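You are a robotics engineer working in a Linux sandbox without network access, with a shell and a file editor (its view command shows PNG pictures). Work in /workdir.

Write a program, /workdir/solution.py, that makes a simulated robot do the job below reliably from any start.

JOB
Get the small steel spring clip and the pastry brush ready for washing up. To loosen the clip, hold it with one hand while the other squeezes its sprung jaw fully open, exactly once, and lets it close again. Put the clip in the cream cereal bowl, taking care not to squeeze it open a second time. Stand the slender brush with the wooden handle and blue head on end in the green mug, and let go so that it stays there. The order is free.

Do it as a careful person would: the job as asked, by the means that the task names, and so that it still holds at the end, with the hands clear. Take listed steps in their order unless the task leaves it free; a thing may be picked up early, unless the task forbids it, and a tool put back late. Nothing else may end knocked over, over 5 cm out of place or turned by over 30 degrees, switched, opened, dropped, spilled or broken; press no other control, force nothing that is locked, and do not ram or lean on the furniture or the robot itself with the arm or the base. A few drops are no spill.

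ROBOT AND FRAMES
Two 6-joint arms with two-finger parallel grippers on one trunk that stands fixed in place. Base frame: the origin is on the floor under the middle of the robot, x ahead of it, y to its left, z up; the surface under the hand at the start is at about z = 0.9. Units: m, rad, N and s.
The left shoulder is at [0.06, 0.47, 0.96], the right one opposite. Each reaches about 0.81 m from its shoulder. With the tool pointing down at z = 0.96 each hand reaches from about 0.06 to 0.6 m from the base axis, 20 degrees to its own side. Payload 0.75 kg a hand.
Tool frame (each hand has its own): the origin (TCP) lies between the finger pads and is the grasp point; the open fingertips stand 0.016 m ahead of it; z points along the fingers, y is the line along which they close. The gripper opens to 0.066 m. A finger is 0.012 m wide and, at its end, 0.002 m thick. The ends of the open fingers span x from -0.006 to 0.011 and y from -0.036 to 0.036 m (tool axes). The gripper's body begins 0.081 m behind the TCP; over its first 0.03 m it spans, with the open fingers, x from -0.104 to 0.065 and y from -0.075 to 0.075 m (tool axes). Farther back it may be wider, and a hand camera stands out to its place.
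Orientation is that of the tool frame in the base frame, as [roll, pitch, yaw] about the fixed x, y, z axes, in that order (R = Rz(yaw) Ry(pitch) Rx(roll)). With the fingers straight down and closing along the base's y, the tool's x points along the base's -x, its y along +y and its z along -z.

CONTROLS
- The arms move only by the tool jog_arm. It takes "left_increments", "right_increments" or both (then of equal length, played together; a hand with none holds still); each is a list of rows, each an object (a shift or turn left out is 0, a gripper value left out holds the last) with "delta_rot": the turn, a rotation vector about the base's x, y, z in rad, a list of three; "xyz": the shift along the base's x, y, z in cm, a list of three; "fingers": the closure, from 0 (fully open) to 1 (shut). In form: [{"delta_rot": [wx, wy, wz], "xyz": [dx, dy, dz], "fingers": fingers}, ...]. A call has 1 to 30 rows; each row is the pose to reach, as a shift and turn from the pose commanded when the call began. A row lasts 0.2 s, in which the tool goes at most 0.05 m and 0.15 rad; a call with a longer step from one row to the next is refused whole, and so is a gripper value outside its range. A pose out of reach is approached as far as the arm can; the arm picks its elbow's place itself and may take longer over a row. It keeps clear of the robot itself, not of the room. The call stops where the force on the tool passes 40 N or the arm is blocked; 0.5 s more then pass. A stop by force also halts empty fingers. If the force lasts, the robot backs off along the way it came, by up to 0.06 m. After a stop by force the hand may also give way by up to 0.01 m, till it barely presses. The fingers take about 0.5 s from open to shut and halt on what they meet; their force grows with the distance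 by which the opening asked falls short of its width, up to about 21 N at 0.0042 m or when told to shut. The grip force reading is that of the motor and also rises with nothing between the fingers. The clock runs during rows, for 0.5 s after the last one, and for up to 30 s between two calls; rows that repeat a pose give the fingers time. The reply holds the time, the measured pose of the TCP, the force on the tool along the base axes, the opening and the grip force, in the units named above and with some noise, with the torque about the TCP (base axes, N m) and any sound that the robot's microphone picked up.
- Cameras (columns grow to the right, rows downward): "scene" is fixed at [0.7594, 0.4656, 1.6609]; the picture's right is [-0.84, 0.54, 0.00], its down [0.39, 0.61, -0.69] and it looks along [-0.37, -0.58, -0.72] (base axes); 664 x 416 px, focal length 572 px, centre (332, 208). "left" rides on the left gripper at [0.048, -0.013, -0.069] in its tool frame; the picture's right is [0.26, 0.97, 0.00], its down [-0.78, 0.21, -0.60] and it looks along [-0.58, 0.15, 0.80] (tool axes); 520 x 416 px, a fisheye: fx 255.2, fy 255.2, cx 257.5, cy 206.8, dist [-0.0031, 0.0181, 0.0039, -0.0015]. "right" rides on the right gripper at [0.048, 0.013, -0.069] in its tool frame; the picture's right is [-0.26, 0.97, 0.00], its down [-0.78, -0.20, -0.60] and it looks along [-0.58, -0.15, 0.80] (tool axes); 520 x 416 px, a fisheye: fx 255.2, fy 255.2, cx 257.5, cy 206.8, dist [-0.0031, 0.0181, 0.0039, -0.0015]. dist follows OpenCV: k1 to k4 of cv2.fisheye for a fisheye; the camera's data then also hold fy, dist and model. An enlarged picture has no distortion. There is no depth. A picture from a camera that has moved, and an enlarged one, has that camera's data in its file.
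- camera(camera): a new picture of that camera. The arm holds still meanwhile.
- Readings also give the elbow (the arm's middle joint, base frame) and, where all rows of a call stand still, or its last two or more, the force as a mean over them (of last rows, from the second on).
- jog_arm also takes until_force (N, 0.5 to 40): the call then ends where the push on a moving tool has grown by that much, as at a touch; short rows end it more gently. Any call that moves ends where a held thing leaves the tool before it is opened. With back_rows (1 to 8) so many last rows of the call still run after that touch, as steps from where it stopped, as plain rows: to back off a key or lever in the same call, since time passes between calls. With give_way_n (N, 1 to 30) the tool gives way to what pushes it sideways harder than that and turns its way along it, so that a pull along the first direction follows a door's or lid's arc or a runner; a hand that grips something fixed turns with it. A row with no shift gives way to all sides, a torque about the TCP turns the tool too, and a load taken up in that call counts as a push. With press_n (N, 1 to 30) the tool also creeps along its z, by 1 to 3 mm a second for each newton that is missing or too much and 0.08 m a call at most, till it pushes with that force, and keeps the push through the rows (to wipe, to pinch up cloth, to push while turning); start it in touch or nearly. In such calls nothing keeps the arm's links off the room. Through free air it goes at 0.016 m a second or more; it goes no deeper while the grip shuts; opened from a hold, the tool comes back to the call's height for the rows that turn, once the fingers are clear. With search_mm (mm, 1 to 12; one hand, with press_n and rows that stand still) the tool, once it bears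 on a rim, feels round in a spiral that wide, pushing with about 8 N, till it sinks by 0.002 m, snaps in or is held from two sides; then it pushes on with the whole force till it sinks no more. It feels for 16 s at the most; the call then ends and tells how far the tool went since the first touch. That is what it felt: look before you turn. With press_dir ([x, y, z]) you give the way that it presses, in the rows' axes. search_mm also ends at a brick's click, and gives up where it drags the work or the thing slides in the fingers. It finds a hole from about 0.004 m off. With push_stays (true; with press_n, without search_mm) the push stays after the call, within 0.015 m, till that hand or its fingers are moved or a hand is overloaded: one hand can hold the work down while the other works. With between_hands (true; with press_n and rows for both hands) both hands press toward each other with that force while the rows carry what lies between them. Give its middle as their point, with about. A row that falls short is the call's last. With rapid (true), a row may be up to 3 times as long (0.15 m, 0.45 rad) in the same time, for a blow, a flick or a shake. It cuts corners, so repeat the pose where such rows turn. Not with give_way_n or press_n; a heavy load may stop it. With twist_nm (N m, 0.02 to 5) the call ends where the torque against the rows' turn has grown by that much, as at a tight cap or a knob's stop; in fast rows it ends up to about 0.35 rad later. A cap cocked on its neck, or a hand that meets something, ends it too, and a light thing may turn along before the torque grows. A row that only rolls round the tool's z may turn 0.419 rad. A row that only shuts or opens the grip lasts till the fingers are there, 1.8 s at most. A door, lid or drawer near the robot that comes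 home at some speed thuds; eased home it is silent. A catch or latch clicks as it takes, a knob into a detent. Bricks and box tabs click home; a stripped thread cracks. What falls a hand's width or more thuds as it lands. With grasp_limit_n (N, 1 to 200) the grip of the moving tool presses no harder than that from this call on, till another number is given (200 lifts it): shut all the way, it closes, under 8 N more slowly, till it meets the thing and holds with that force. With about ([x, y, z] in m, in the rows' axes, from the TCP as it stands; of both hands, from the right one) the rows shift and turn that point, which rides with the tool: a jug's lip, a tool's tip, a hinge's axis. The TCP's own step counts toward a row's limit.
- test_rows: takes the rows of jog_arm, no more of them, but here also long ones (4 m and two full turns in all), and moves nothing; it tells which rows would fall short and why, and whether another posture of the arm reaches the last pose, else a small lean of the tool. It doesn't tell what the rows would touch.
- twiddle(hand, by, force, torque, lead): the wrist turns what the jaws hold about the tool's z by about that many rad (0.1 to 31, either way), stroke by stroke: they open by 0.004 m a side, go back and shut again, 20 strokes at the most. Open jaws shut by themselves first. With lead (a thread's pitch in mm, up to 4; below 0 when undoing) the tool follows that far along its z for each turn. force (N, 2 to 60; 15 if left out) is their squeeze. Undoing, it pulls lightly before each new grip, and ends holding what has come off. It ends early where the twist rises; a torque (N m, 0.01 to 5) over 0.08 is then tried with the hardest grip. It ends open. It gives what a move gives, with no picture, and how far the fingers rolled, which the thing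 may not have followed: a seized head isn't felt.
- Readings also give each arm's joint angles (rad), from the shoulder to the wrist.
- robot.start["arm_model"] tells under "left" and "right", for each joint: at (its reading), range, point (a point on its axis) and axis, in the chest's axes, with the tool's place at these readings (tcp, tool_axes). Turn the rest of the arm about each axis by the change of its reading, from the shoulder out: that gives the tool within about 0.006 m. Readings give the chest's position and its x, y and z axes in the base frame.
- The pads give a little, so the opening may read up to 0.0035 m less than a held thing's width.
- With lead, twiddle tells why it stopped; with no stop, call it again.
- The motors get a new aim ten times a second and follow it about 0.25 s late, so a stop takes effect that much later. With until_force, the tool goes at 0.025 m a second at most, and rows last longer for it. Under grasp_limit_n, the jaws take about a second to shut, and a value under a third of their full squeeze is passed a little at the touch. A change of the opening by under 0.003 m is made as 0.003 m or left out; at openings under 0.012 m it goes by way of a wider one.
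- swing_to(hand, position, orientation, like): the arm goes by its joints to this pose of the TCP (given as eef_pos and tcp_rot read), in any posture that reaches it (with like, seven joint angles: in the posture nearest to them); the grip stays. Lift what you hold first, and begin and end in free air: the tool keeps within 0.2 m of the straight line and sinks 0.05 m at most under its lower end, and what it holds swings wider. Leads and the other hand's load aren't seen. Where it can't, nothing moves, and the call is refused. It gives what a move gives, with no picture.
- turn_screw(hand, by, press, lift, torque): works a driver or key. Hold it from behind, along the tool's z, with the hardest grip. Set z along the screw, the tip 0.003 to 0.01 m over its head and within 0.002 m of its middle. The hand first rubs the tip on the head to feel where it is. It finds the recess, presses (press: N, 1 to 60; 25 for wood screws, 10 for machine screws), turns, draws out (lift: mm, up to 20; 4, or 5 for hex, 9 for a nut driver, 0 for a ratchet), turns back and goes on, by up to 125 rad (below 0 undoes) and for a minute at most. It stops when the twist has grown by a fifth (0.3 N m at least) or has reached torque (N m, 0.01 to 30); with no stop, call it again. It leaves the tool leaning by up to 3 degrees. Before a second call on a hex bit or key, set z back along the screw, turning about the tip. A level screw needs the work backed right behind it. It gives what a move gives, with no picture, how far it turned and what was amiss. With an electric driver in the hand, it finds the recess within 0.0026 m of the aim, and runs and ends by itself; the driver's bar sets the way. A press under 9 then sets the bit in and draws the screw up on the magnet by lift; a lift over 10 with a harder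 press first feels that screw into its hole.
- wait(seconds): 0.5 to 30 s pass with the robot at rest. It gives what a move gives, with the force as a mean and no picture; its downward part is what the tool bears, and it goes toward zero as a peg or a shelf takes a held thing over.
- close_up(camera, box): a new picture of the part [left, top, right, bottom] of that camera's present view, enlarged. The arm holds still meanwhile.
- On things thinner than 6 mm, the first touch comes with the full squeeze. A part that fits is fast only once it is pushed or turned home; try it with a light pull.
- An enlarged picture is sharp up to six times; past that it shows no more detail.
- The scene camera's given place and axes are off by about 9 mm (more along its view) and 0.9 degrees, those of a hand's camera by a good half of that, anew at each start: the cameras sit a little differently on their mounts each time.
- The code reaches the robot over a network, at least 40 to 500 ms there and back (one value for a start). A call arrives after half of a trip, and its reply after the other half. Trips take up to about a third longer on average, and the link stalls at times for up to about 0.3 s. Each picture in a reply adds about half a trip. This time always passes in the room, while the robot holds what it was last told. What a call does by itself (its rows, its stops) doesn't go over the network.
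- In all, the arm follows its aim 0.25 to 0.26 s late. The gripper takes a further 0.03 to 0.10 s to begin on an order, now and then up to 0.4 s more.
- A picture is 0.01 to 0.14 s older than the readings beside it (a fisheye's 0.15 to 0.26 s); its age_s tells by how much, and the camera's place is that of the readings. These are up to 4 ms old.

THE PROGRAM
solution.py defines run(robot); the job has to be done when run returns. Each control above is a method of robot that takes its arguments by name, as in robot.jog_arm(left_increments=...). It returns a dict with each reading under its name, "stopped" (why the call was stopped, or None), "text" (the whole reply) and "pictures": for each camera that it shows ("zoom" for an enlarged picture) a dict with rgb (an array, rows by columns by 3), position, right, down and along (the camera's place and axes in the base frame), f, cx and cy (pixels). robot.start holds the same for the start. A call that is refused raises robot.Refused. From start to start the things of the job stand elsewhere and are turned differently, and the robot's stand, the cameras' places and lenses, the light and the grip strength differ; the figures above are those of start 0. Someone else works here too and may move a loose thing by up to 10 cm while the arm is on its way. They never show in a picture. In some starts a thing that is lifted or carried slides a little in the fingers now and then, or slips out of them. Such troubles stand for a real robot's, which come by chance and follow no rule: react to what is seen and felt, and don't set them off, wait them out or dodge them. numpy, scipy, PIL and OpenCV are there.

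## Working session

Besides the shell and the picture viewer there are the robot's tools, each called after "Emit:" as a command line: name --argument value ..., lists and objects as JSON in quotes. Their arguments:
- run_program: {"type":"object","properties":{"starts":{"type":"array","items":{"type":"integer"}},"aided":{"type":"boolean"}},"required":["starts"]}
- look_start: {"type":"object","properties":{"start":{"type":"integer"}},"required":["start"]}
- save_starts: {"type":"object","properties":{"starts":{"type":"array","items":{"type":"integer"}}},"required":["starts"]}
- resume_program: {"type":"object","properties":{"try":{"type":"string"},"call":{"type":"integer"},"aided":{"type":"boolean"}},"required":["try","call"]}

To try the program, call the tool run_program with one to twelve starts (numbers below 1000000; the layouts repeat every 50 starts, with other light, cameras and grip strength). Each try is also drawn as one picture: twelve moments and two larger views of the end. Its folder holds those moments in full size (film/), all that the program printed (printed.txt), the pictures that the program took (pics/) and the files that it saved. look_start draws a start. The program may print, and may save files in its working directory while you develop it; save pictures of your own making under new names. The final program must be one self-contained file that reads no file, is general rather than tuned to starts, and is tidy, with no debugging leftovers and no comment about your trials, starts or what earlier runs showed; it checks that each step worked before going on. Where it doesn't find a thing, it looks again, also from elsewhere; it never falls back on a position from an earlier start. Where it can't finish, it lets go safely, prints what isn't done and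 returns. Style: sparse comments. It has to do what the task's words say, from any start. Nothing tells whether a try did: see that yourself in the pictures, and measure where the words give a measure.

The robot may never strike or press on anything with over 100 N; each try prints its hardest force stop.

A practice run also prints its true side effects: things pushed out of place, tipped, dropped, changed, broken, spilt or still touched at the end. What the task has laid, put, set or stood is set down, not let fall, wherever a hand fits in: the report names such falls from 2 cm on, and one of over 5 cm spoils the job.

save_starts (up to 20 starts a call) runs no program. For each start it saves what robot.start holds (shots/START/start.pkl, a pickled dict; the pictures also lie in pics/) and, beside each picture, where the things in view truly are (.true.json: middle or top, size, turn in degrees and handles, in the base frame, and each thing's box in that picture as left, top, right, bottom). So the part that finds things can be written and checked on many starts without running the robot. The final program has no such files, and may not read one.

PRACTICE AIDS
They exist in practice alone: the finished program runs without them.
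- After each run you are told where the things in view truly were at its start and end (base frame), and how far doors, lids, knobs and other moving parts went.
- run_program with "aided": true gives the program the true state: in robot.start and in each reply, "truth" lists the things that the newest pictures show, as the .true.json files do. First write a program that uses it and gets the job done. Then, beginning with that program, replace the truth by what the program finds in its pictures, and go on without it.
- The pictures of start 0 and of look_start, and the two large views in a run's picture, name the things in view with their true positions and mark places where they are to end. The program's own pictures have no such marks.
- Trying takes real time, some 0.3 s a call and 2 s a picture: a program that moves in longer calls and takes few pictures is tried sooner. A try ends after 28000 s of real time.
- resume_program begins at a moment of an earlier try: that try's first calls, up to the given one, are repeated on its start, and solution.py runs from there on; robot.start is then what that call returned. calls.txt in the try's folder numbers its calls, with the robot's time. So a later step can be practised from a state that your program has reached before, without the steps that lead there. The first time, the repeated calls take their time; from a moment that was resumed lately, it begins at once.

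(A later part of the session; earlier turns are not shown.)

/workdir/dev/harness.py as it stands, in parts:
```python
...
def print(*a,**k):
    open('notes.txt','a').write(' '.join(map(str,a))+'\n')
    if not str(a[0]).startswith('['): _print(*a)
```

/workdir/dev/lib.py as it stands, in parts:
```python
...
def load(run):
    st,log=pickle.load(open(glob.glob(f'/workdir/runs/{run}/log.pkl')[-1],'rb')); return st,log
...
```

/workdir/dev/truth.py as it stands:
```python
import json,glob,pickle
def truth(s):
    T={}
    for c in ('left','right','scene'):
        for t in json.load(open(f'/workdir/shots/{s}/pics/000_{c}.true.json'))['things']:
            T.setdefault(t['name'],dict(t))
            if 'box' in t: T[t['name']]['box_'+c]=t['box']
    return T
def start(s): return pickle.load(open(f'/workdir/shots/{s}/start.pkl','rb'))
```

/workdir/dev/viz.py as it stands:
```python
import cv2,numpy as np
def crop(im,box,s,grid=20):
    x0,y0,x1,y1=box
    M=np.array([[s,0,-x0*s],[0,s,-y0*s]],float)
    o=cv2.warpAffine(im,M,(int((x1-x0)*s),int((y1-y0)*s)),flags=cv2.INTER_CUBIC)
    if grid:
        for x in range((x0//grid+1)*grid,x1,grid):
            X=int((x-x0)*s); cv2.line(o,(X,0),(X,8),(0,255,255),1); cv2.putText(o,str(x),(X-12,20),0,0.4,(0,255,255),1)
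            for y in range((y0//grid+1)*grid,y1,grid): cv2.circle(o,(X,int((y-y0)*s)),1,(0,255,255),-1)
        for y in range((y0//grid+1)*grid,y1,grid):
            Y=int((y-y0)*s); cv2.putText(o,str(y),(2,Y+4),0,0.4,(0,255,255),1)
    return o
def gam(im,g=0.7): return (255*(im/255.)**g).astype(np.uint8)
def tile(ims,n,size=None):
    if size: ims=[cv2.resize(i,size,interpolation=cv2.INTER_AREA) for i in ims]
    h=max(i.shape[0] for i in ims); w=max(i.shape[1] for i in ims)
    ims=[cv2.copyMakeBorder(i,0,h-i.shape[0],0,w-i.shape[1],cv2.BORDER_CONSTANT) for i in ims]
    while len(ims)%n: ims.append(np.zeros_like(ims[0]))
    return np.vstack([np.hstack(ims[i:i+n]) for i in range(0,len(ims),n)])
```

```bash
cd /workdir; cat dev/src/e_clip.py dev/harness.py dev/lib.py dev/show.py
```

```text
# ---------------------------------------------------------- seeing the clip
# The clip's frame, as it rests lever up: origin under the coil, x toward the hook, z up.

TABLE = 0.9
WIRE = 0.00078
COIL = np.array([0.0, 0.0, 0.0089])
HOOK = np.array([0.0585, 0.0, 0.0085])
JAW_TRAVEL = np.radians(44)
CLIP_BODY = np.array([[-2, 5.7, 4.4], [-20, 5.8, 0.7], [-19.7, -5.6, 0.7], [7.6, -4.2, 6.1], [61.4, -5.6, 13.7],
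                      [63.6, -5.6, 12.4], [64.1, -5.6, 9], [63.2, -5.5, 6.5], [54.5, -5.3, 2.5], [50.6, -4.1, 1.2],
                      [48.4, -0.3, 0.4], [50.3, 3.6, 1.1], [54.3, 5.1, 2.5], [63.2, 5.5, 6.6], [64, 5.6, 9.5],
                      [63.4, 5.6, 12.6], [61.4, 5.6, 14], [4.3, -1.3, 5.6]]) / 1000
CLIP_LEVER = np.array([[-21.5, 5.9, 3.9], [-21.3, -5.6, 3.3], [9.4, 4.4, 40.8], [11.3, -1, 41.9],
                       [9.6, -7.6, 38.6], [-4.4, 4.1, 12.5]]) / 1000
CLIP_CORNERS = np.r_[CLIP_BODY, CLIP_LEVER]


def clip_wire(step, opened=0.0):
    """Points along the wire, their directions and their part: 0 jaw, 1 stem, 2 hook, 3 lever."""
    points, tangents, parts = [], [], []
    for line in (CLIP_BODY, (CLIP_LEVER - COIL) @ ry(opened).T + COIL):
        for a, b in zip(line, line[1:]):
            count = max(1, round(np.linalg.norm(b - a) / step))
            for t in (np.arange(count) + 0.5) / count:
                points.append(a + t * (b - a))
                tangents.append(unit(b - a))
                parts.append(np.digitize(points[-1][0], [0.0, 0.047]) if line is CLIP_BODY else 3)
    return np.array(points), np.array(tangents), np.array(parts)


def wire_response(view, points, tangents, reach):
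    """How much the picture looks like a wire, at offsets across each model point."""
    uv, scale = view.project(points), view.scale(points.mean(0))
    t = view.project(points + 0.001 * tangents) - uv
    usable = view.sees(points) & (np.linalg.norm(t, axis=1) > 0.0003 * scale)
    t = unit(t)
    n = np.c_[-t[:, 1], t[:, 0]]
    half = round(2 * (WIRE * scale + 0.8))
    s = 0.5 * np.arange(-int(2 * reach) - 3 * half, int(2 * reach) + 3 * half + 1)
    at = (uv[:, None] + n[:, None] * s[None, :, None]).astype(np.float32)
    along = (max(1.5, 0.0008 * scale) * t[:, None]).astype(np.float32)
    g = sum(cv2.remap(view.slopes(), at + k * along, None, cv2.INTER_LINEAR) for k in (-1, 0, 1)) / 3
    g = (g[..., 0] * n[:, :1] + g[..., 1] * n[:, 1:]).astype(np.float32)
    busy = np.tanh(cv2.dilate(np.abs(g), np.ones((1, 3))))
    inner = cv2.blur(busy, (2 * half + 1, 1))
    outer = (cv2.blur(busy, (4 * half + 1, 1)) * (4 * half + 1) - inner * (2 * half + 1)) / (2 * half)
    window = np.ones((1, 2 * half + 1))
    two_sided = np.tanh(1.5 * np.minimum(cv2.dilate(g, window), cv2.dilate(-g, window)).clip(0))
    response = cv2.GaussianBlur((inner - 0.6 * outer) * two_sided, (5, 1), 1.0)[:, 3 * half:-3 * half]
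    return uv, n, s[3 * half:-3 * half], response * usable[:, None], usable


def clip_score(view, T, wire):
    """The match of the whole clip, and of each part that is in view."""
    points, tangents, parts = wire
    *_, response, usable = wire_response(view, apply(T, points), tangents @ T[:3, :3].T, 1.0)
    values = response.max(1)
    each = np.array([values[usable & (parts == k)].mean() if np.sum(usable & (parts == k)) > 7 else np.nan
                     for k in range(4)])
    if usable.mean() < 0.3:
        return 0.0, each
    return 0.7 * values[usable].mean() + 0.3 * np.nanmin(each), each


def fit_clip(view, T, wire, reaches=(0.004, 0.003, 0.002, 0.0015, 0.001), freedom=None):
    """Pulls the wire model onto the picture. freedom: the covariance of its turn and shift."""
    stiffness = np.linalg.inv(np.diag([0.12 ** 2] * 3 + [0.02 ** 2] * 3) if freedom is None else freedom)
    moved = np.zeros(6)
    for reach in reaches:
        points, hinge = apply(T, wire[0]), apply(T, HOOK)
        reach = max(2.0, reach * view.scale(points.mean(0)))
        uv, n, s, response, _ = wire_response(view, points, wire[1] @ T[:3, :3].T, reach)
        best = np.argmax(response * (1 - 0.35 * (s / reach) ** 2), 1)
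        offset, strength = s[best], response[np.arange(len(best)), best].clip(0)
        G = np.stack([((view.project(points + 1e-4 * e) - uv) * n).sum(1) / 1e-4 for e in np.eye(3)], 1)
        J, x = np.c_[np.cross(points - hinge, G), G], np.zeros(6)
        for k in range(6):
            w = strength ** 2 / (1 + ((offset - J @ x) / max(0.8, reach * 0.7 ** k)) ** 2) / max(1.0, 0.3 * reach) ** 2
            x = np.linalg.solve(J.T @ (J * w[:, None]) + stiffness, J.T @ (w * offset) - stiffness @ moved)
        moved += x
        T = pose(rot(x[:3]), hinge + x[3:] - rot(x[:3]) @ hinge) @ T
    return T


def stroke(direction, half):
    kernel = np.zeros((2 * half + 1, 2 * half + 1), np.uint8)
    ends = np.round(half + half * np.array([direction, -direction])).astype(int).tolist()
    return cv2.line(kernel, ends[0], ends[1], 1)


def line_maps(view, scale):
    """Thin lines in eight directions, spread by the search's tolerance."""
    maps = []
    for angle in np.arange(8) * np.pi / 8:
        t = np.array([np.cos(angle), np.sin(angle)], np.float32)
        n = np.array([-t[1], t[0]])
        along = stroke(t, max(3, int(0.0015 * scale))).astype(np.float32)
        g = cv2.filter2D(view.slopes() @ n, -1, along / along.sum())
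        across = stroke(n, round(WIRE * scale + 1.1))
        maps.append(np.tanh(1.3 * np.minimum(cv2.dilate(g, across), cv2.dilate(-g, across)).clip(0)) * view.free)
    maps = np.array(maps)
    r = max(1, round(0.0014 * scale))
    disc = cv2.getStructuringElement(cv2.MORPH_ELLIPSE, (2 * r + 1, 2 * r + 1))
    spread = [cv2.GaussianBlur(cv2.dilate(m, disc), (0, 0), 0.6 * r) for m in (maps - 0.6 * np.roll(maps, 4, 0)).clip(0)]
    spread = np.array([m - 0.7 * cv2.blur(m, (14 * r + 1, 14 * r + 1)) for m in spread])
    return spread, cv2.GaussianBlur(maps.mean(0), (0, 0), 0.002 * scale)


def search_clip(view, turns, places, keep=6):
    """The best match among these orientations with the coil at these places: pose, score."""
    places = places[view.sees(places)]
    if not len(places):
        return None, 0.0
    scale = float(np.median(view.scale(places)))
    maps, busy = line_maps(view, scale)
    wide = 2 * int(0.008 * scale) + 1
    busy = busy * (busy > 0.6 * cv2.dilate(busy, np.ones((wide, wide))))
    places = places[np.argsort(-sample(busy, view.project(places)))[:1500]]
    points, tangents, _ = clip_wire(0.006)
    axes = view.camera[:3, :3]
    origins = ((places - view.camera[:3, 3]) @ axes).astype(np.float32)
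    scores = []
    for R in turns:
        local, d = ((points - COIL) @ R.T @ axes).astype(np.float32), (tangents @ R.T @ axes).astype(np.float32)
        z = np.maximum(origins[:, None, 2] + local[:, 2], 0.01)
        x, y = (origins[:, None, 0] + local[:, 0]) / z, (origins[:, None, 1] + local[:, 1]) / z
        way = np.rint(np.arctan2(d[:, 1] - y * d[:, 2], d[:, 0] - x * d[:, 2]) * (8 / np.pi)).astype(int) & 7
        col = np.clip(view.f * x + float(view.centre[0] + 0.5), 0, view.width - 1).astype(int)
        row = np.clip(view.f * y + float(view.centre[1] + 0.5), 0, view.height - 1).astype(int)
        scores.append(maps[way, row, col].mean(1))
    scores, wire, found = np.array(scores), clip_wire(0.0015), []
    for _ in range(keep):
        i, j = np.unravel_index(np.argmax(scores), scores.shape)
        alike = np.einsum("nij,ij->n", turns, turns[i]) > 1 + 2 * np.cos(0.2)
        scores[np.ix_(alike, np.linalg.norm(places - places[j], axis=1) < 0.005)] = -1
        T = fit_clip(view, pose(turns[i], places[j] - turns[i] @ COIL), wire)
        found.append((T, clip_score(view, T, wire)[0]))
    return max(found, key=lambda f: f[1])


RESTS = [np.eye(3), rx(np.radians(90)), rx(np.radians(-92))]


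def find_clip(view, near=None, radius=0.05, heights=(0.0,)):
    """The clip lying on the counter, anywhere in the picture or near a place: pose, score."""
    step = max(2, int(0.0016 * view.scale(view.on_plane([view.width / 2, view.height / 2], TABLE))))
    uv = np.mgrid[0:view.width:step, 0:view.height:step].reshape(2, -1).T
    places = np.concatenate([view.on_plane(uv, TABLE + COIL[2] + h) for h in heights])
    if near is None:
        places = places[(places[:, 0] > 0.18) & (places[:, 0] < 0.8) & (np.abs(places[:, 1]) < 0.6)]
    else:
        places = places[np.linalg.norm(places[:, :2] - near[:2], axis=1) < radius]
    turns = np.array([rz(a) @ rest for rest in RESTS for a in np.radians(np.arange(0, 360, 4))])
    return search_clip(view, turns, places)


def track_clip(view, T, shift=0.01, turn=0.1, axis=UP):
    """The clip near an expected pose: pose, score."""
    coil = apply(T, COIL)
    ray = unit(coil - view.camera[:3, 3])
    a = unit(np.cross(ray, view.camera[:3, 0]))
    across, deep = np.arange(-shift, shift + 1e-6, 0.0015), np.linspace(-shift, shift, 2 * int(shift / 0.006) + 1)
    places = coil + np.stack(np.meshgrid(across, across, deep), -1).reshape(-1, 3) @ np.array([a, np.cross(ray, a), ray])
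    turns = np.array([rot(k * axis) @ T[:3, :3] for k in np.linspace(-turn, turn, 2 * int(turn / 0.05) + 1)])
    wire = clip_wire(0.0015)
    direct = fit_clip(view, T, wire)
    return max([(direct, clip_score(view, direct, wire)[0]), search_clip(view, turns, places, 4)], key=lambda f: f[1])


# ===== development harness
import pickle as _pk, time as _tm, traceback as _tb
_LOG=[]; _NOTES=[]; _T=[0.0]
def note(*a):
    with np.printoptions(precision=3,suppress=True,linewidth=200): print('[%d %.0fs]'%(len(_LOG),_T[0]),*[round(float(x),4) if isinstance(x,(float,np.floating)) else x for x in a])
def shot(tag,view,lines=(),text=''):
    im=(255*(view.rgb[:,:,::-1]/255.)**0.7).astype(np.uint8).copy()
    e=cv2.morphologyEx((view.free>0.5).astype(np.uint8),cv2.MORPH_GRADIENT,np.ones((2,2)))>0; im[e]=(160,90,0)
    for L in lines: cv2.polylines(im,[np.clip(view.project(np.array(L))*16,-1e6,1e6).astype(np.int32)],False,(0,0,255),1,cv2.LINE_AA,4)
    cv2.putText(im,'%d %s %s'%(len(_LOG),tag,text),(4,20),0,0.65,(0,255,255),2); _NOTES.append(0)
    cv2.imwrite('dbg_%03d_%03d_%s.jpg'%(len(_NOTES),len(_LOG),tag),im)
def clipshot(tag,view,T,score,opened=0.0):
    shot(tag,view,[] if T is None else [apply(T,CLIP_BODY),apply(T,(CLIP_LEVER-COIL)@ry(opened).T+COIL)],'%.2f'%score)
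def TRUE(name):
    for n,k,r in _LOG[::-1]+[(0,0,_START[0])]:
        for t in r.get('truth') or []:
            if t['name']==name: return t
_START=[None]
class _Proxy:
    def __init__(s,r): s._r=r; s.start=r.start; s.Refused=r.Refused; _START[0]=r.start
    def __getattr__(s,n):
        def f(**k):
            r=getattr(s._r,n)(**k); _T[0]=r.get('time',_T[0])
            _LOG.append((n,k,{a:({c:{x:(y if x!='rgb' else cv2.imencode('.png',y)[1]) for x,y in p.items()} for c,p in b.items()} if a=='pictures' else b) for a,b in r.items()}))
            if r.get('stopped'): note('STOPPED',r['stopped'])
            for a in r:
                if 'sound' in a or 'heard' in a: note('SOUND',a,r[a])
            return r
        return f
_run=run
def run(robot):
    t0=_tm.process_time()
    try: _run(_Proxy(robot))
    except Exception: _tb.print_exc(file=__import__('sys').stdout)
    _pk.dump((robot.start,_LOG),open('log.pkl','wb')); note('cpu',_tm.process_time()-t0)
_print=print; _out=[]
def print(*a,**k):
    open('notes.txt','a').write(' '.join(map(str,a))+'\n')
    if not str(a[0]).startswith('['): _print(*a)
import glob,pickle,sys,time
for _f in sorted(glob.glob('/workdir/dev/src/*.py')): exec(compile(open(_f).read(),_f,'exec'))
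from viz import crop,gam,tile
from truth import truth,start
np.set_printoptions(precision=2,suppress=True,linewidth=170)
def load(run):
    st,log=pickle.load(open(glob.glob(f'/workdir/runs/{run}/log.pkl')[-1],'rb')); return st,log
def pic(r):
    p=dict(list(r['pictures'].values())[0]); p['rgb']=cv2.imdecode(p['rgb'],-1); return p
def joints(run,h):
    st,log=load(run); K=Kinematics(st['arm_model'][h],np.array(st['chest position'])); Q=lambda r:np.array(r[h+'_joint angles'])[[0,1,3,4,5,6]]
    cmd=K.forward(Q(st)); out=[]
    for i,(n,k,r) in enumerate(log):
        if h+'_increments' in k:
            x=k[h+'_increments'][-1]; cmd=pose(rot(x['delta_rot'])@cmd[:3,:3],cmd[:3,3]+np.array(x['xyz'])/100)
            if r['stopped']: cmd=K.forward(Q(r))
            out.append((i+1,r['time'],len(k[h+'_increments']),K.inverse(cmd,-0.3),Q(r),r))
    return out
import sys,glob,re,cv2
from viz import tile
# show.py runglob regex ncols size
fs=[f for f in sorted(glob.glob(f'/workdir/runs/{sys.argv[1]}/dbg_*.jpg')) if re.search(sys.argv[2],f.split('/')[-1])]
n=int(sys.argv[3]) if len(sys.argv)>3 else 5; S=int(sys.argv[4]) if len(sys.argv)>4 else 380
ims=[]
for f in fs:
    im=cv2.imread(f); s=S/max(im.shape[:2]); im=cv2.resize(im,None,fx=s,fy=s,interpolation=cv2.INTER_AREA)
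    cv2.putText(im,f.split('/')[-2].split('start')[1],(4,im.shape[0]-6),0,0.5,(0,255,0),1); ims.append(im)
print(len(fs)); cv2.imwrite('/workdir/dev/v.png',tile(ims,n))
```

```bash
cd /workdir; cat dev/exp3.py; cat dev/viz.py dev/truth.py; cat runs/007_start25/notes.txt | head -120
```

```text
def run(robot):
    L,R=Arm(robot,'left'),Arm(robot,'right')
    D=ry(np.pi)
    def swing(a,T,sp=1.0): a.follow([a.kin.inverse(T,0)],sp)
    swing(R,pose(D,[0.3,-0.3,1.15])); note(L.calibrate(),R.calibrate())
    j=TRUE('clip jaw'); v=unit(j['axis']); C=pose(np.c_[np.cross(v,UP),v,UP],[*j['pivot'][:2],0.9])
    t=np.radians(20); Rg=ry(t)@D
    G=pose(Rg,HOOK-Rg@(TIP-[0,0,0.0055]))
    for k,back in enumerate((0.07,0.03,0.012)):
        T=C@G@pose(p=[0,0,-back])
        if k==0: swing(L,shifted(T,[0,0,0.05]))
        ok=L.go(T,within=0.0015); note('go',ok,1e3*(L.tool[:3,3]-T[:3,3]))
        if k==1: L.set_width(0.03)
        vw=L.look(apply(C,CLIP_CORNERS),0.02 if k==0 else 0.008)
        C2,s=find_clip(vw,apply(C,COIL),0.04,(-0.008,0,0.008)) if k==0 else track_clip(vw,C)
        clipshot('pick',vw,C2,s); note(s,1e3*(apply(C2,HOOK)-apply(C,HOOK)),np.degrees(rotvec(C2[:3,:3]@C[:3,:3].T)),gap(vw.tool,L.tool)); C=C2
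    T=C@G; ok=L.go(T,0.2,within=0.001); note('go',ok,1e3*(L.tool[:3,3]-T[:3,3]),L.force)
    L.set_width(0.0); note('grip',L.width)
    L.go(shifted(T,[0,0,0.1]))
    def inhand(tag,H):
        vw=L.look(apply(L.tool@H,CLIP_CORNERS),0.01); C2,s=track_clip(vw,vw.tool@H,0.015,0.4,vw.tool[:3,1]); clipshot(tag,vw,C2,s)
        H2=inv(vw.tool)@C2; note(tag,s,L.width,1e3*apply(H2,HOOK),np.degrees(rotvec(H2[:3,:3]@H[:3,:3].T)),TRUE('clip jaw')['now']); return H2
    H=inhand('held',inv(G))
    # squeeze poses in the clip's frame
    def pinch(f,side,flip,extra=0.0):
        phi=np.radians(8.5+24*(1-f)); n=np.array([-np.sin(phi),0,np.cos(phi)]); e=np.array([np.cos(phi),0,np.sin(phi)])
        contact=np.array([0.036,-0.001,0.0093]); tip=(CLIP_LEVER[3]-COIL)@ry(f*JAW_TRAVEL).T+COIL
        w=(tip-contact)@n+WIRE
        z=np.cos(0.26)*np.array([0,side,0])+np.sin(0.26)*e; y=flip*n; Rs=np.c_[np.cross(y,z),y,z]
        return pose(Rs,contact-0.0087*e+n*(w/2+extra)-Rs@(TIP-[0,0,0.014])),w
    best=None
    rg=np.random.default_rng(0)
    for Rw in Rotation.random(1500,random_state=1).as_matrix():
        Cw=pose(Rw,[0.36,0.03,1.1]); qh=L.kin.inverse(Cw@inv(H),2)
        if qh is None or (Cw@inv(H))[2,2]>-0.2: continue
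        for side in (1,-1):
            for flip in (1,-1):
                S=[Cw@pinch(f,side,flip)[0] for f in (0,1)]
                qs=[R.kin.inverse(x,2) for x in S+[S[0]@pose(p=[0,0,-0.08])]]
                if any(q is None for q in qs) or S[0][2,2]>-0.2 or np.ptp(qs,axis=0).max()>1: continue
                if pinch(0,side,flip)[0][0,0]>0: continue
                c=abs(qh[3])+abs(qs[0][3])+0.3*abs(qh[5]-L.q[5])+0.3*abs(qs[0][5])+abs(qh[4]-1.1)+abs(qs[0][4]-1.1)
                if best is None or c<best[0]: best=(c,Cw,side,flip,qh,qs)
    c,Cw,side,flip,qh,qs=best; note(side,flip,qh,qs[0])
    L.follow([qh]); L.go(Cw@inv(H),within=0.002); H=inhand('held',H); C=L.tool@H
    S0,w0=pinch(0,side,flip,0.002)
    swing(R,C@S0@pose(p=[0,0,-0.07]))
    for k,back in enumerate((0.06,0.03,0.0)):
        if k==1: R.set_width(w0+0.014)
        T=C@S0@pose(p=[0,0,-back]); ok=R.go(T,0.3,within=0.001); note('go',ok,1e3*(R.tool[:3,3]-T[:3,3]))
        vw=R.look(apply(C,CLIP_CORNERS),0.025 if k==0 else 0.01); hide_fingers(vw,C@inv(H),L.width)
        C2,s=track_clip(vw,C,0.024 if k==0 else 0.008,0.2,C[:3,1]); clipshot('sq',vw,C2,s)
        note(s,1e3*(apply(C2,COIL)-apply(C,COIL)),np.degrees(rotvec(C2[:3,:3]@C[:3,:3].T))); C=C2
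    def scene(tag):
        sv=View(robot.start['pictures']['scene']); shot(tag,View(robot.close_up(camera='scene',box=frame(sv,apply(C,CLIP_CORNERS),0.03))['pictures']['zoom']))
    scene('scene')
    for f in (0,0.15,0.3,0.45,0.6,0.75,0.9,1.0,1.01,0.75,0.5,0.25,0):
        S,w=pinch(min(f,1),side,flip)
        R.follow([R.kin.inverse(C@S,0)],0.3,widths=[w-0.003 if f<=1 else 0.0],rest=3)
        vw=R.look(apply(C,CLIP_CORNERS),0.01); clipshot('f%.2f'%f,vw,C,0,f*JAW_TRAVEL); L.pause()
        note(f,w,R.width,_LOG[-1][2]['right_grip_force'],L.width,TRUE('clip jaw')['now'],1e3*(R.tool[:3,3]-(C@S)[:3,3]))
        if f==1.01: scene('scene'); inhand('held',H)
    R.follow([R.kin.inverse(C@S0,0)],0.3,widths=[w0+0.014],rest=3)
    R.go(C@S0@pose(p=[0,0,-0.07]),0.3)
    inhand('held',H)
import cv2,numpy as np
def crop(im,box,s,grid=20):
    x0,y0,x1,y1=box
    M=np.array([[s,0,-x0*s],[0,s,-y0*s]],float)
    o=cv2.warpAffine(im,M,(int((x1-x0)*s),int((y1-y0)*s)),flags=cv2.INTER_CUBIC)
    if grid:
        for x in range((x0//grid+1)*grid,x1,grid):
            X=int((x-x0)*s); cv2.line(o,(X,0),(X,8),(0,255,255),1); cv2.putText(o,str(x),(X-12,20),0,0.4,(0,255,255),1)
            for y in range((y0//grid+1)*grid,y1,grid): cv2.circle(o,(X,int((y-y0)*s)),1,(0,255,255),-1)
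        for y in range((y0//grid+1)*grid,y1,grid):
            Y=int((y-y0)*s); cv2.putText(o,str(y),(2,Y+4),0,0.4,(0,255,255),1)
    return o
def gam(im,g=0.7): return (255*(im/255.)**g).astype(np.uint8)
def tile(ims,n,size=None):
    if size: ims=[cv2.resize(i,size,interpolation=cv2.INTER_AREA) for i in ims]
    h=max(i.shape[0] for i in ims); w=max(i.shape[1] for i in ims)
    ims=[cv2.copyMakeBorder(i,0,h-i.shape[0],0,w-i.shape[1],cv2.BORDER_CONSTANT) for i in ims]
    while len(ims)%n: ims.append(np.zeros_like(ims[0]))
    return np.vstack([np.hstack(ims[i:i+n]) for i in range(0,len(ims),n)])
import json,glob,pickle
def truth(s):
    T={}
    for c in ('left','right','scene'):
        for t in json.load(open(f'/workdir/shots/{s}/pics/000_{c}.true.json'))['things']:
            T.setdefault(t['name'],dict(t))
            if 'box' in t: T[t['name']]['box_'+c]=t['box']
    return T
def start(s): return pickle.load(open(f'/workdir/shots/{s}/start.pkl','rb'))
[3 2s] True True
[8 19s] go True [ 1.789 -0.06  -1.305]
[9 19s] 0.4335 [-1.216 -6.422  9.614] [-3.88  -0.521  1.17 ] (np.float64(0.0005507711644714846), np.float64(0.001485185149265755))
[13 28s] go False [-0.291 -1.981  3.53 ]
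[15 30s] 0.4497 [-1.564 -0.098 -4.056] [ 2.222 -2.993 -0.17 ] (np.float64(0.0009261810392270747), np.float64(0.0007510232880023328))
[17 35s] go True [-0.181  0.058 -0.903]
[18 35s] 0.4854 [-1.625  0.28   2.122] [-2.323 -0.275 -0.133] (np.float64(0.0006962797595561147), np.float64(0.0009196404496426854))
[22 42s] go False [ 1.596 -3.287  3.477] [-0.8  1.8 -5. ]
[23 44s] grip 0.0118
[25 46s] held 0.4828 0.0118 [-0.593  0.064 15.771] [  1.434 -15.807   0.818] -20.0
[25 46s] -1 -1 [ 0.656  0.151  1.339  0.845  1.353 -2.523] [ 0.815  0.46   1.033  0.877  1.078 -1.141]
[31 57s] held 0.4937 0.0118 [ 0.021  0.259 12.855] [-2.105  1.294 -2.347] -20.0
[36 69s] go False [-2.148 -0.429  9.806]
[37 69s] 0.5754 [ 3.303 -6.085 16.805] [-1.127 -5.619  2.26 ]
[39 74s] go True [-0.029 -0.156  0.102]
[40 74s] 0.5847 [ 0.207 -1.348  0.345] [-1.532 -0.317 -0.215]
[44 81s] go True [-0.161 -0.358 -0.625]
[45 81s] 0.5901 [ 0.353  2.117 -2.987] [1.254 0.427 0.102]
[49 86s] 0 0.0415 0.0396 0.3 0.0118 -19.5 [ 1.392 -0.145 -3.304]
[52 90s] 0.15 0.0381 0.0363 0.9 0.0118 -6.3 [-2.645 -0.796  6.518]
[55 93s] 0.3 0.0346 0.0314 1.3 0.0118 -2.6 [0.962 0.65  2.642]
[58 96s] 0.45 0.0309 0.0266 0.4 0.0118 4.2 [-0.474 -0.051 -0.508]
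[59 98s] STOPPED stopped in row 4 (right hand): the held thing left the tool; the commanded pose is now the measured one
[61 100s] 0.6 0.0272 0.0244 1.6 0.0118 8.1 [ 1.059 -0.266 -0.091]
[64 103s] 0.75 0.0234 0.02 2.6 0.0118 15.6 [ 1.976 -0.949 -0.742]
[65 104s] STOPPED stopped in row 4 (right hand): the held thing left the tool; the commanded pose is now the measured one
[65 104s] SOUND heard thud
[67 106s] 0.9 0.0195 0.0163 3.4 0.0118 23.4 [-0.476  0.552 -1.278]
[70 109s] 1.0 0.0168 0.0152 7.0 0.0118 24.0 [-0.343  0.322  0.008]
[73 112s] 1.01 0.0168 0.0144 33.1 0.0118 24.0 [ 0.511  0.976 -1.794]
[75 112s] held 0.3422 0.0118 [ 1.28   0.057 11.291] [-2.209  2.12  -0.357] 24.0
[78 117s] 0.75 0.0234 0.0192 2.7 0.0118 17.0 [ 1.443 -1.104 -4.433]
[81 121s] 0.5 0.0297 0.027 1.3 0.0118 2.3 [ 2.462  0.57  -3.846]
[84 124s] 0.25 0.0358 0.0333 0.6 0.0118 -7.6 [-2.339  1.93  -0.928]
[87 128s] 0 0.0415 0.0392 2.0 0.0118 -19.6 [-1.476 -0.358  0.012]
[90 132s] held 0.5014 0.0118 [ 0.249 -0.125  9.463] [0.29  0.356 2.468] -20.0
[90 132s] cpu 18.7868
```

```bash
cd /workdir/dev; python show.py 007_start25 '.' 6 320; ls ../runs/007_start25 ../runs/007_start25/film | head -80; cat ../shots/0/pics/000_scene.true.json | python -c "
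import json,sys
d=json.load(sys.stdin)
for k,v in d.items():
    if k!='things': print(k,v)
for t in d['things']: print(t)"
```

```text
25
../runs/007_start25:
calls.txt
dbg_001_009_pick.jpg
dbg_002_015_pick.jpg
dbg_003_018_pick.jpg
dbg_004_025_held.jpg
dbg_005_031_held.jpg
dbg_006_037_sq.jpg
dbg_007_040_sq.jpg
dbg_008_045_sq.jpg
dbg_009_046_scene.jpg
dbg_010_048_f0.00.jpg
dbg_011_051_f0.15.jpg
dbg_012_054_f0.30.jpg
dbg_013_057_f0.45.jpg
dbg_014_060_f0.60.jpg
dbg_015_063_f0.75.jpg
dbg_016_066_f0.90.jpg
dbg_017_069_f1.00.jpg
dbg_018_072_f1.01.jpg
dbg_019_074_scene.jpg
dbg_020_075_held.jpg
dbg_021_077_f0.75.jpg
dbg_022_080_f0.50.jpg
dbg_023_083_f0.25.jpg
dbg_024_086_f0.00.jpg
dbg_025_090_held.jpg
film
film.png
log.pkl
notes.txt
pics
printed.txt
solution.py

../runs/007_start25/film:
00_0s.png
01_19s.png
02_33s.png
03_44s.png
04_57s.png
05_69s.png
06_74s.png
07_85s.png
08_95s.png
09_108s.png
10_123s.png
11_133s.png
time_s 0.0
{'name': 'wire hanging clip', 'centre': [0.418, 0.168, 0.906], 'size': [0.016, 0.032, 0.085], 'yaw': -23.0, 'tilt': 68, 'foot_top_z': [0.876, 0.936], 'box': [399, 319, 421, 367]}
{'name': 'clip jaw', 'centre': [0.409, 0.145, 0.925], 'handles': [[0.413, 0.155, 0.938]], 'moves': 'turns', 'axis': [-0.92, 0.38, 0.0], 'pivot': [0.408, 0.148, 0.909], 'now': -20.0, 'shut_open': [-20.0, 24.0], 'box': [399, 318, 413, 325]}
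{'name': 'used cereal bowl', 'centre': [0.643, 0.074, 0.934], 'size': [0.15, 0.148, 0.068], 'yaw': -23.0, 'tilt': 0, 'foot_top_z': [0.9, 0.968], 'box': [191, 301, 299, 400]}
{'name': 'oil brush', 'centre': [0.305, -0.085, 0.906], 'size': [0.206, 0.036, 0.011], 'yaw': 126.0, 'tilt': 0, 'foot_top_z': [0.9, 0.911], 'handles': [[0.328, -0.116, 0.905]], 'box': [319, 194, 429, 234]}
{'name': 'used mug', 'centre': [0.534, -0.099, 0.947], 'size': [0.116, 0.078, 0.095], 'yaw': 4.0, 'tilt': 0, 'foot_top_z': [0.9, 0.995], 'handles': [[0.587, -0.095, 0.955]], 'box': [226, 201, 291, 272]}
{'name': 'used teaspoon', 'centre': [0.56, 0.26, 0.907], 'size': [0.14, 0.029, 0.014], 'yaw': -10.0, 'tilt': 0, 'foot_top_z': [0.9, 0.914], 'handles': [[0.541, 0.263, 0.907]]}
{'name': 'burnt milk pan', 'centre': [0.565, -0.35, 0.949], 'size': [0.288, 0.145, 0.098], 'yaw': -82.0, 'tilt': 0, 'foot_top_z': [0.9, 0.998], 'handles': [[0.58, -0.434, 0.976]], 'box': [134, 107, 240, 228]}
{'name': 'cutlery unit drawer', 'centre': [0.498, 0.17, 0.777], 'handles': [[0.212, 0.17, 0.796]], 'moves': 'slides', 'axis': [-1.0, 0.0, 0.0], 'now': 0.0, 'shut_open': [0.0, 0.565]}
```

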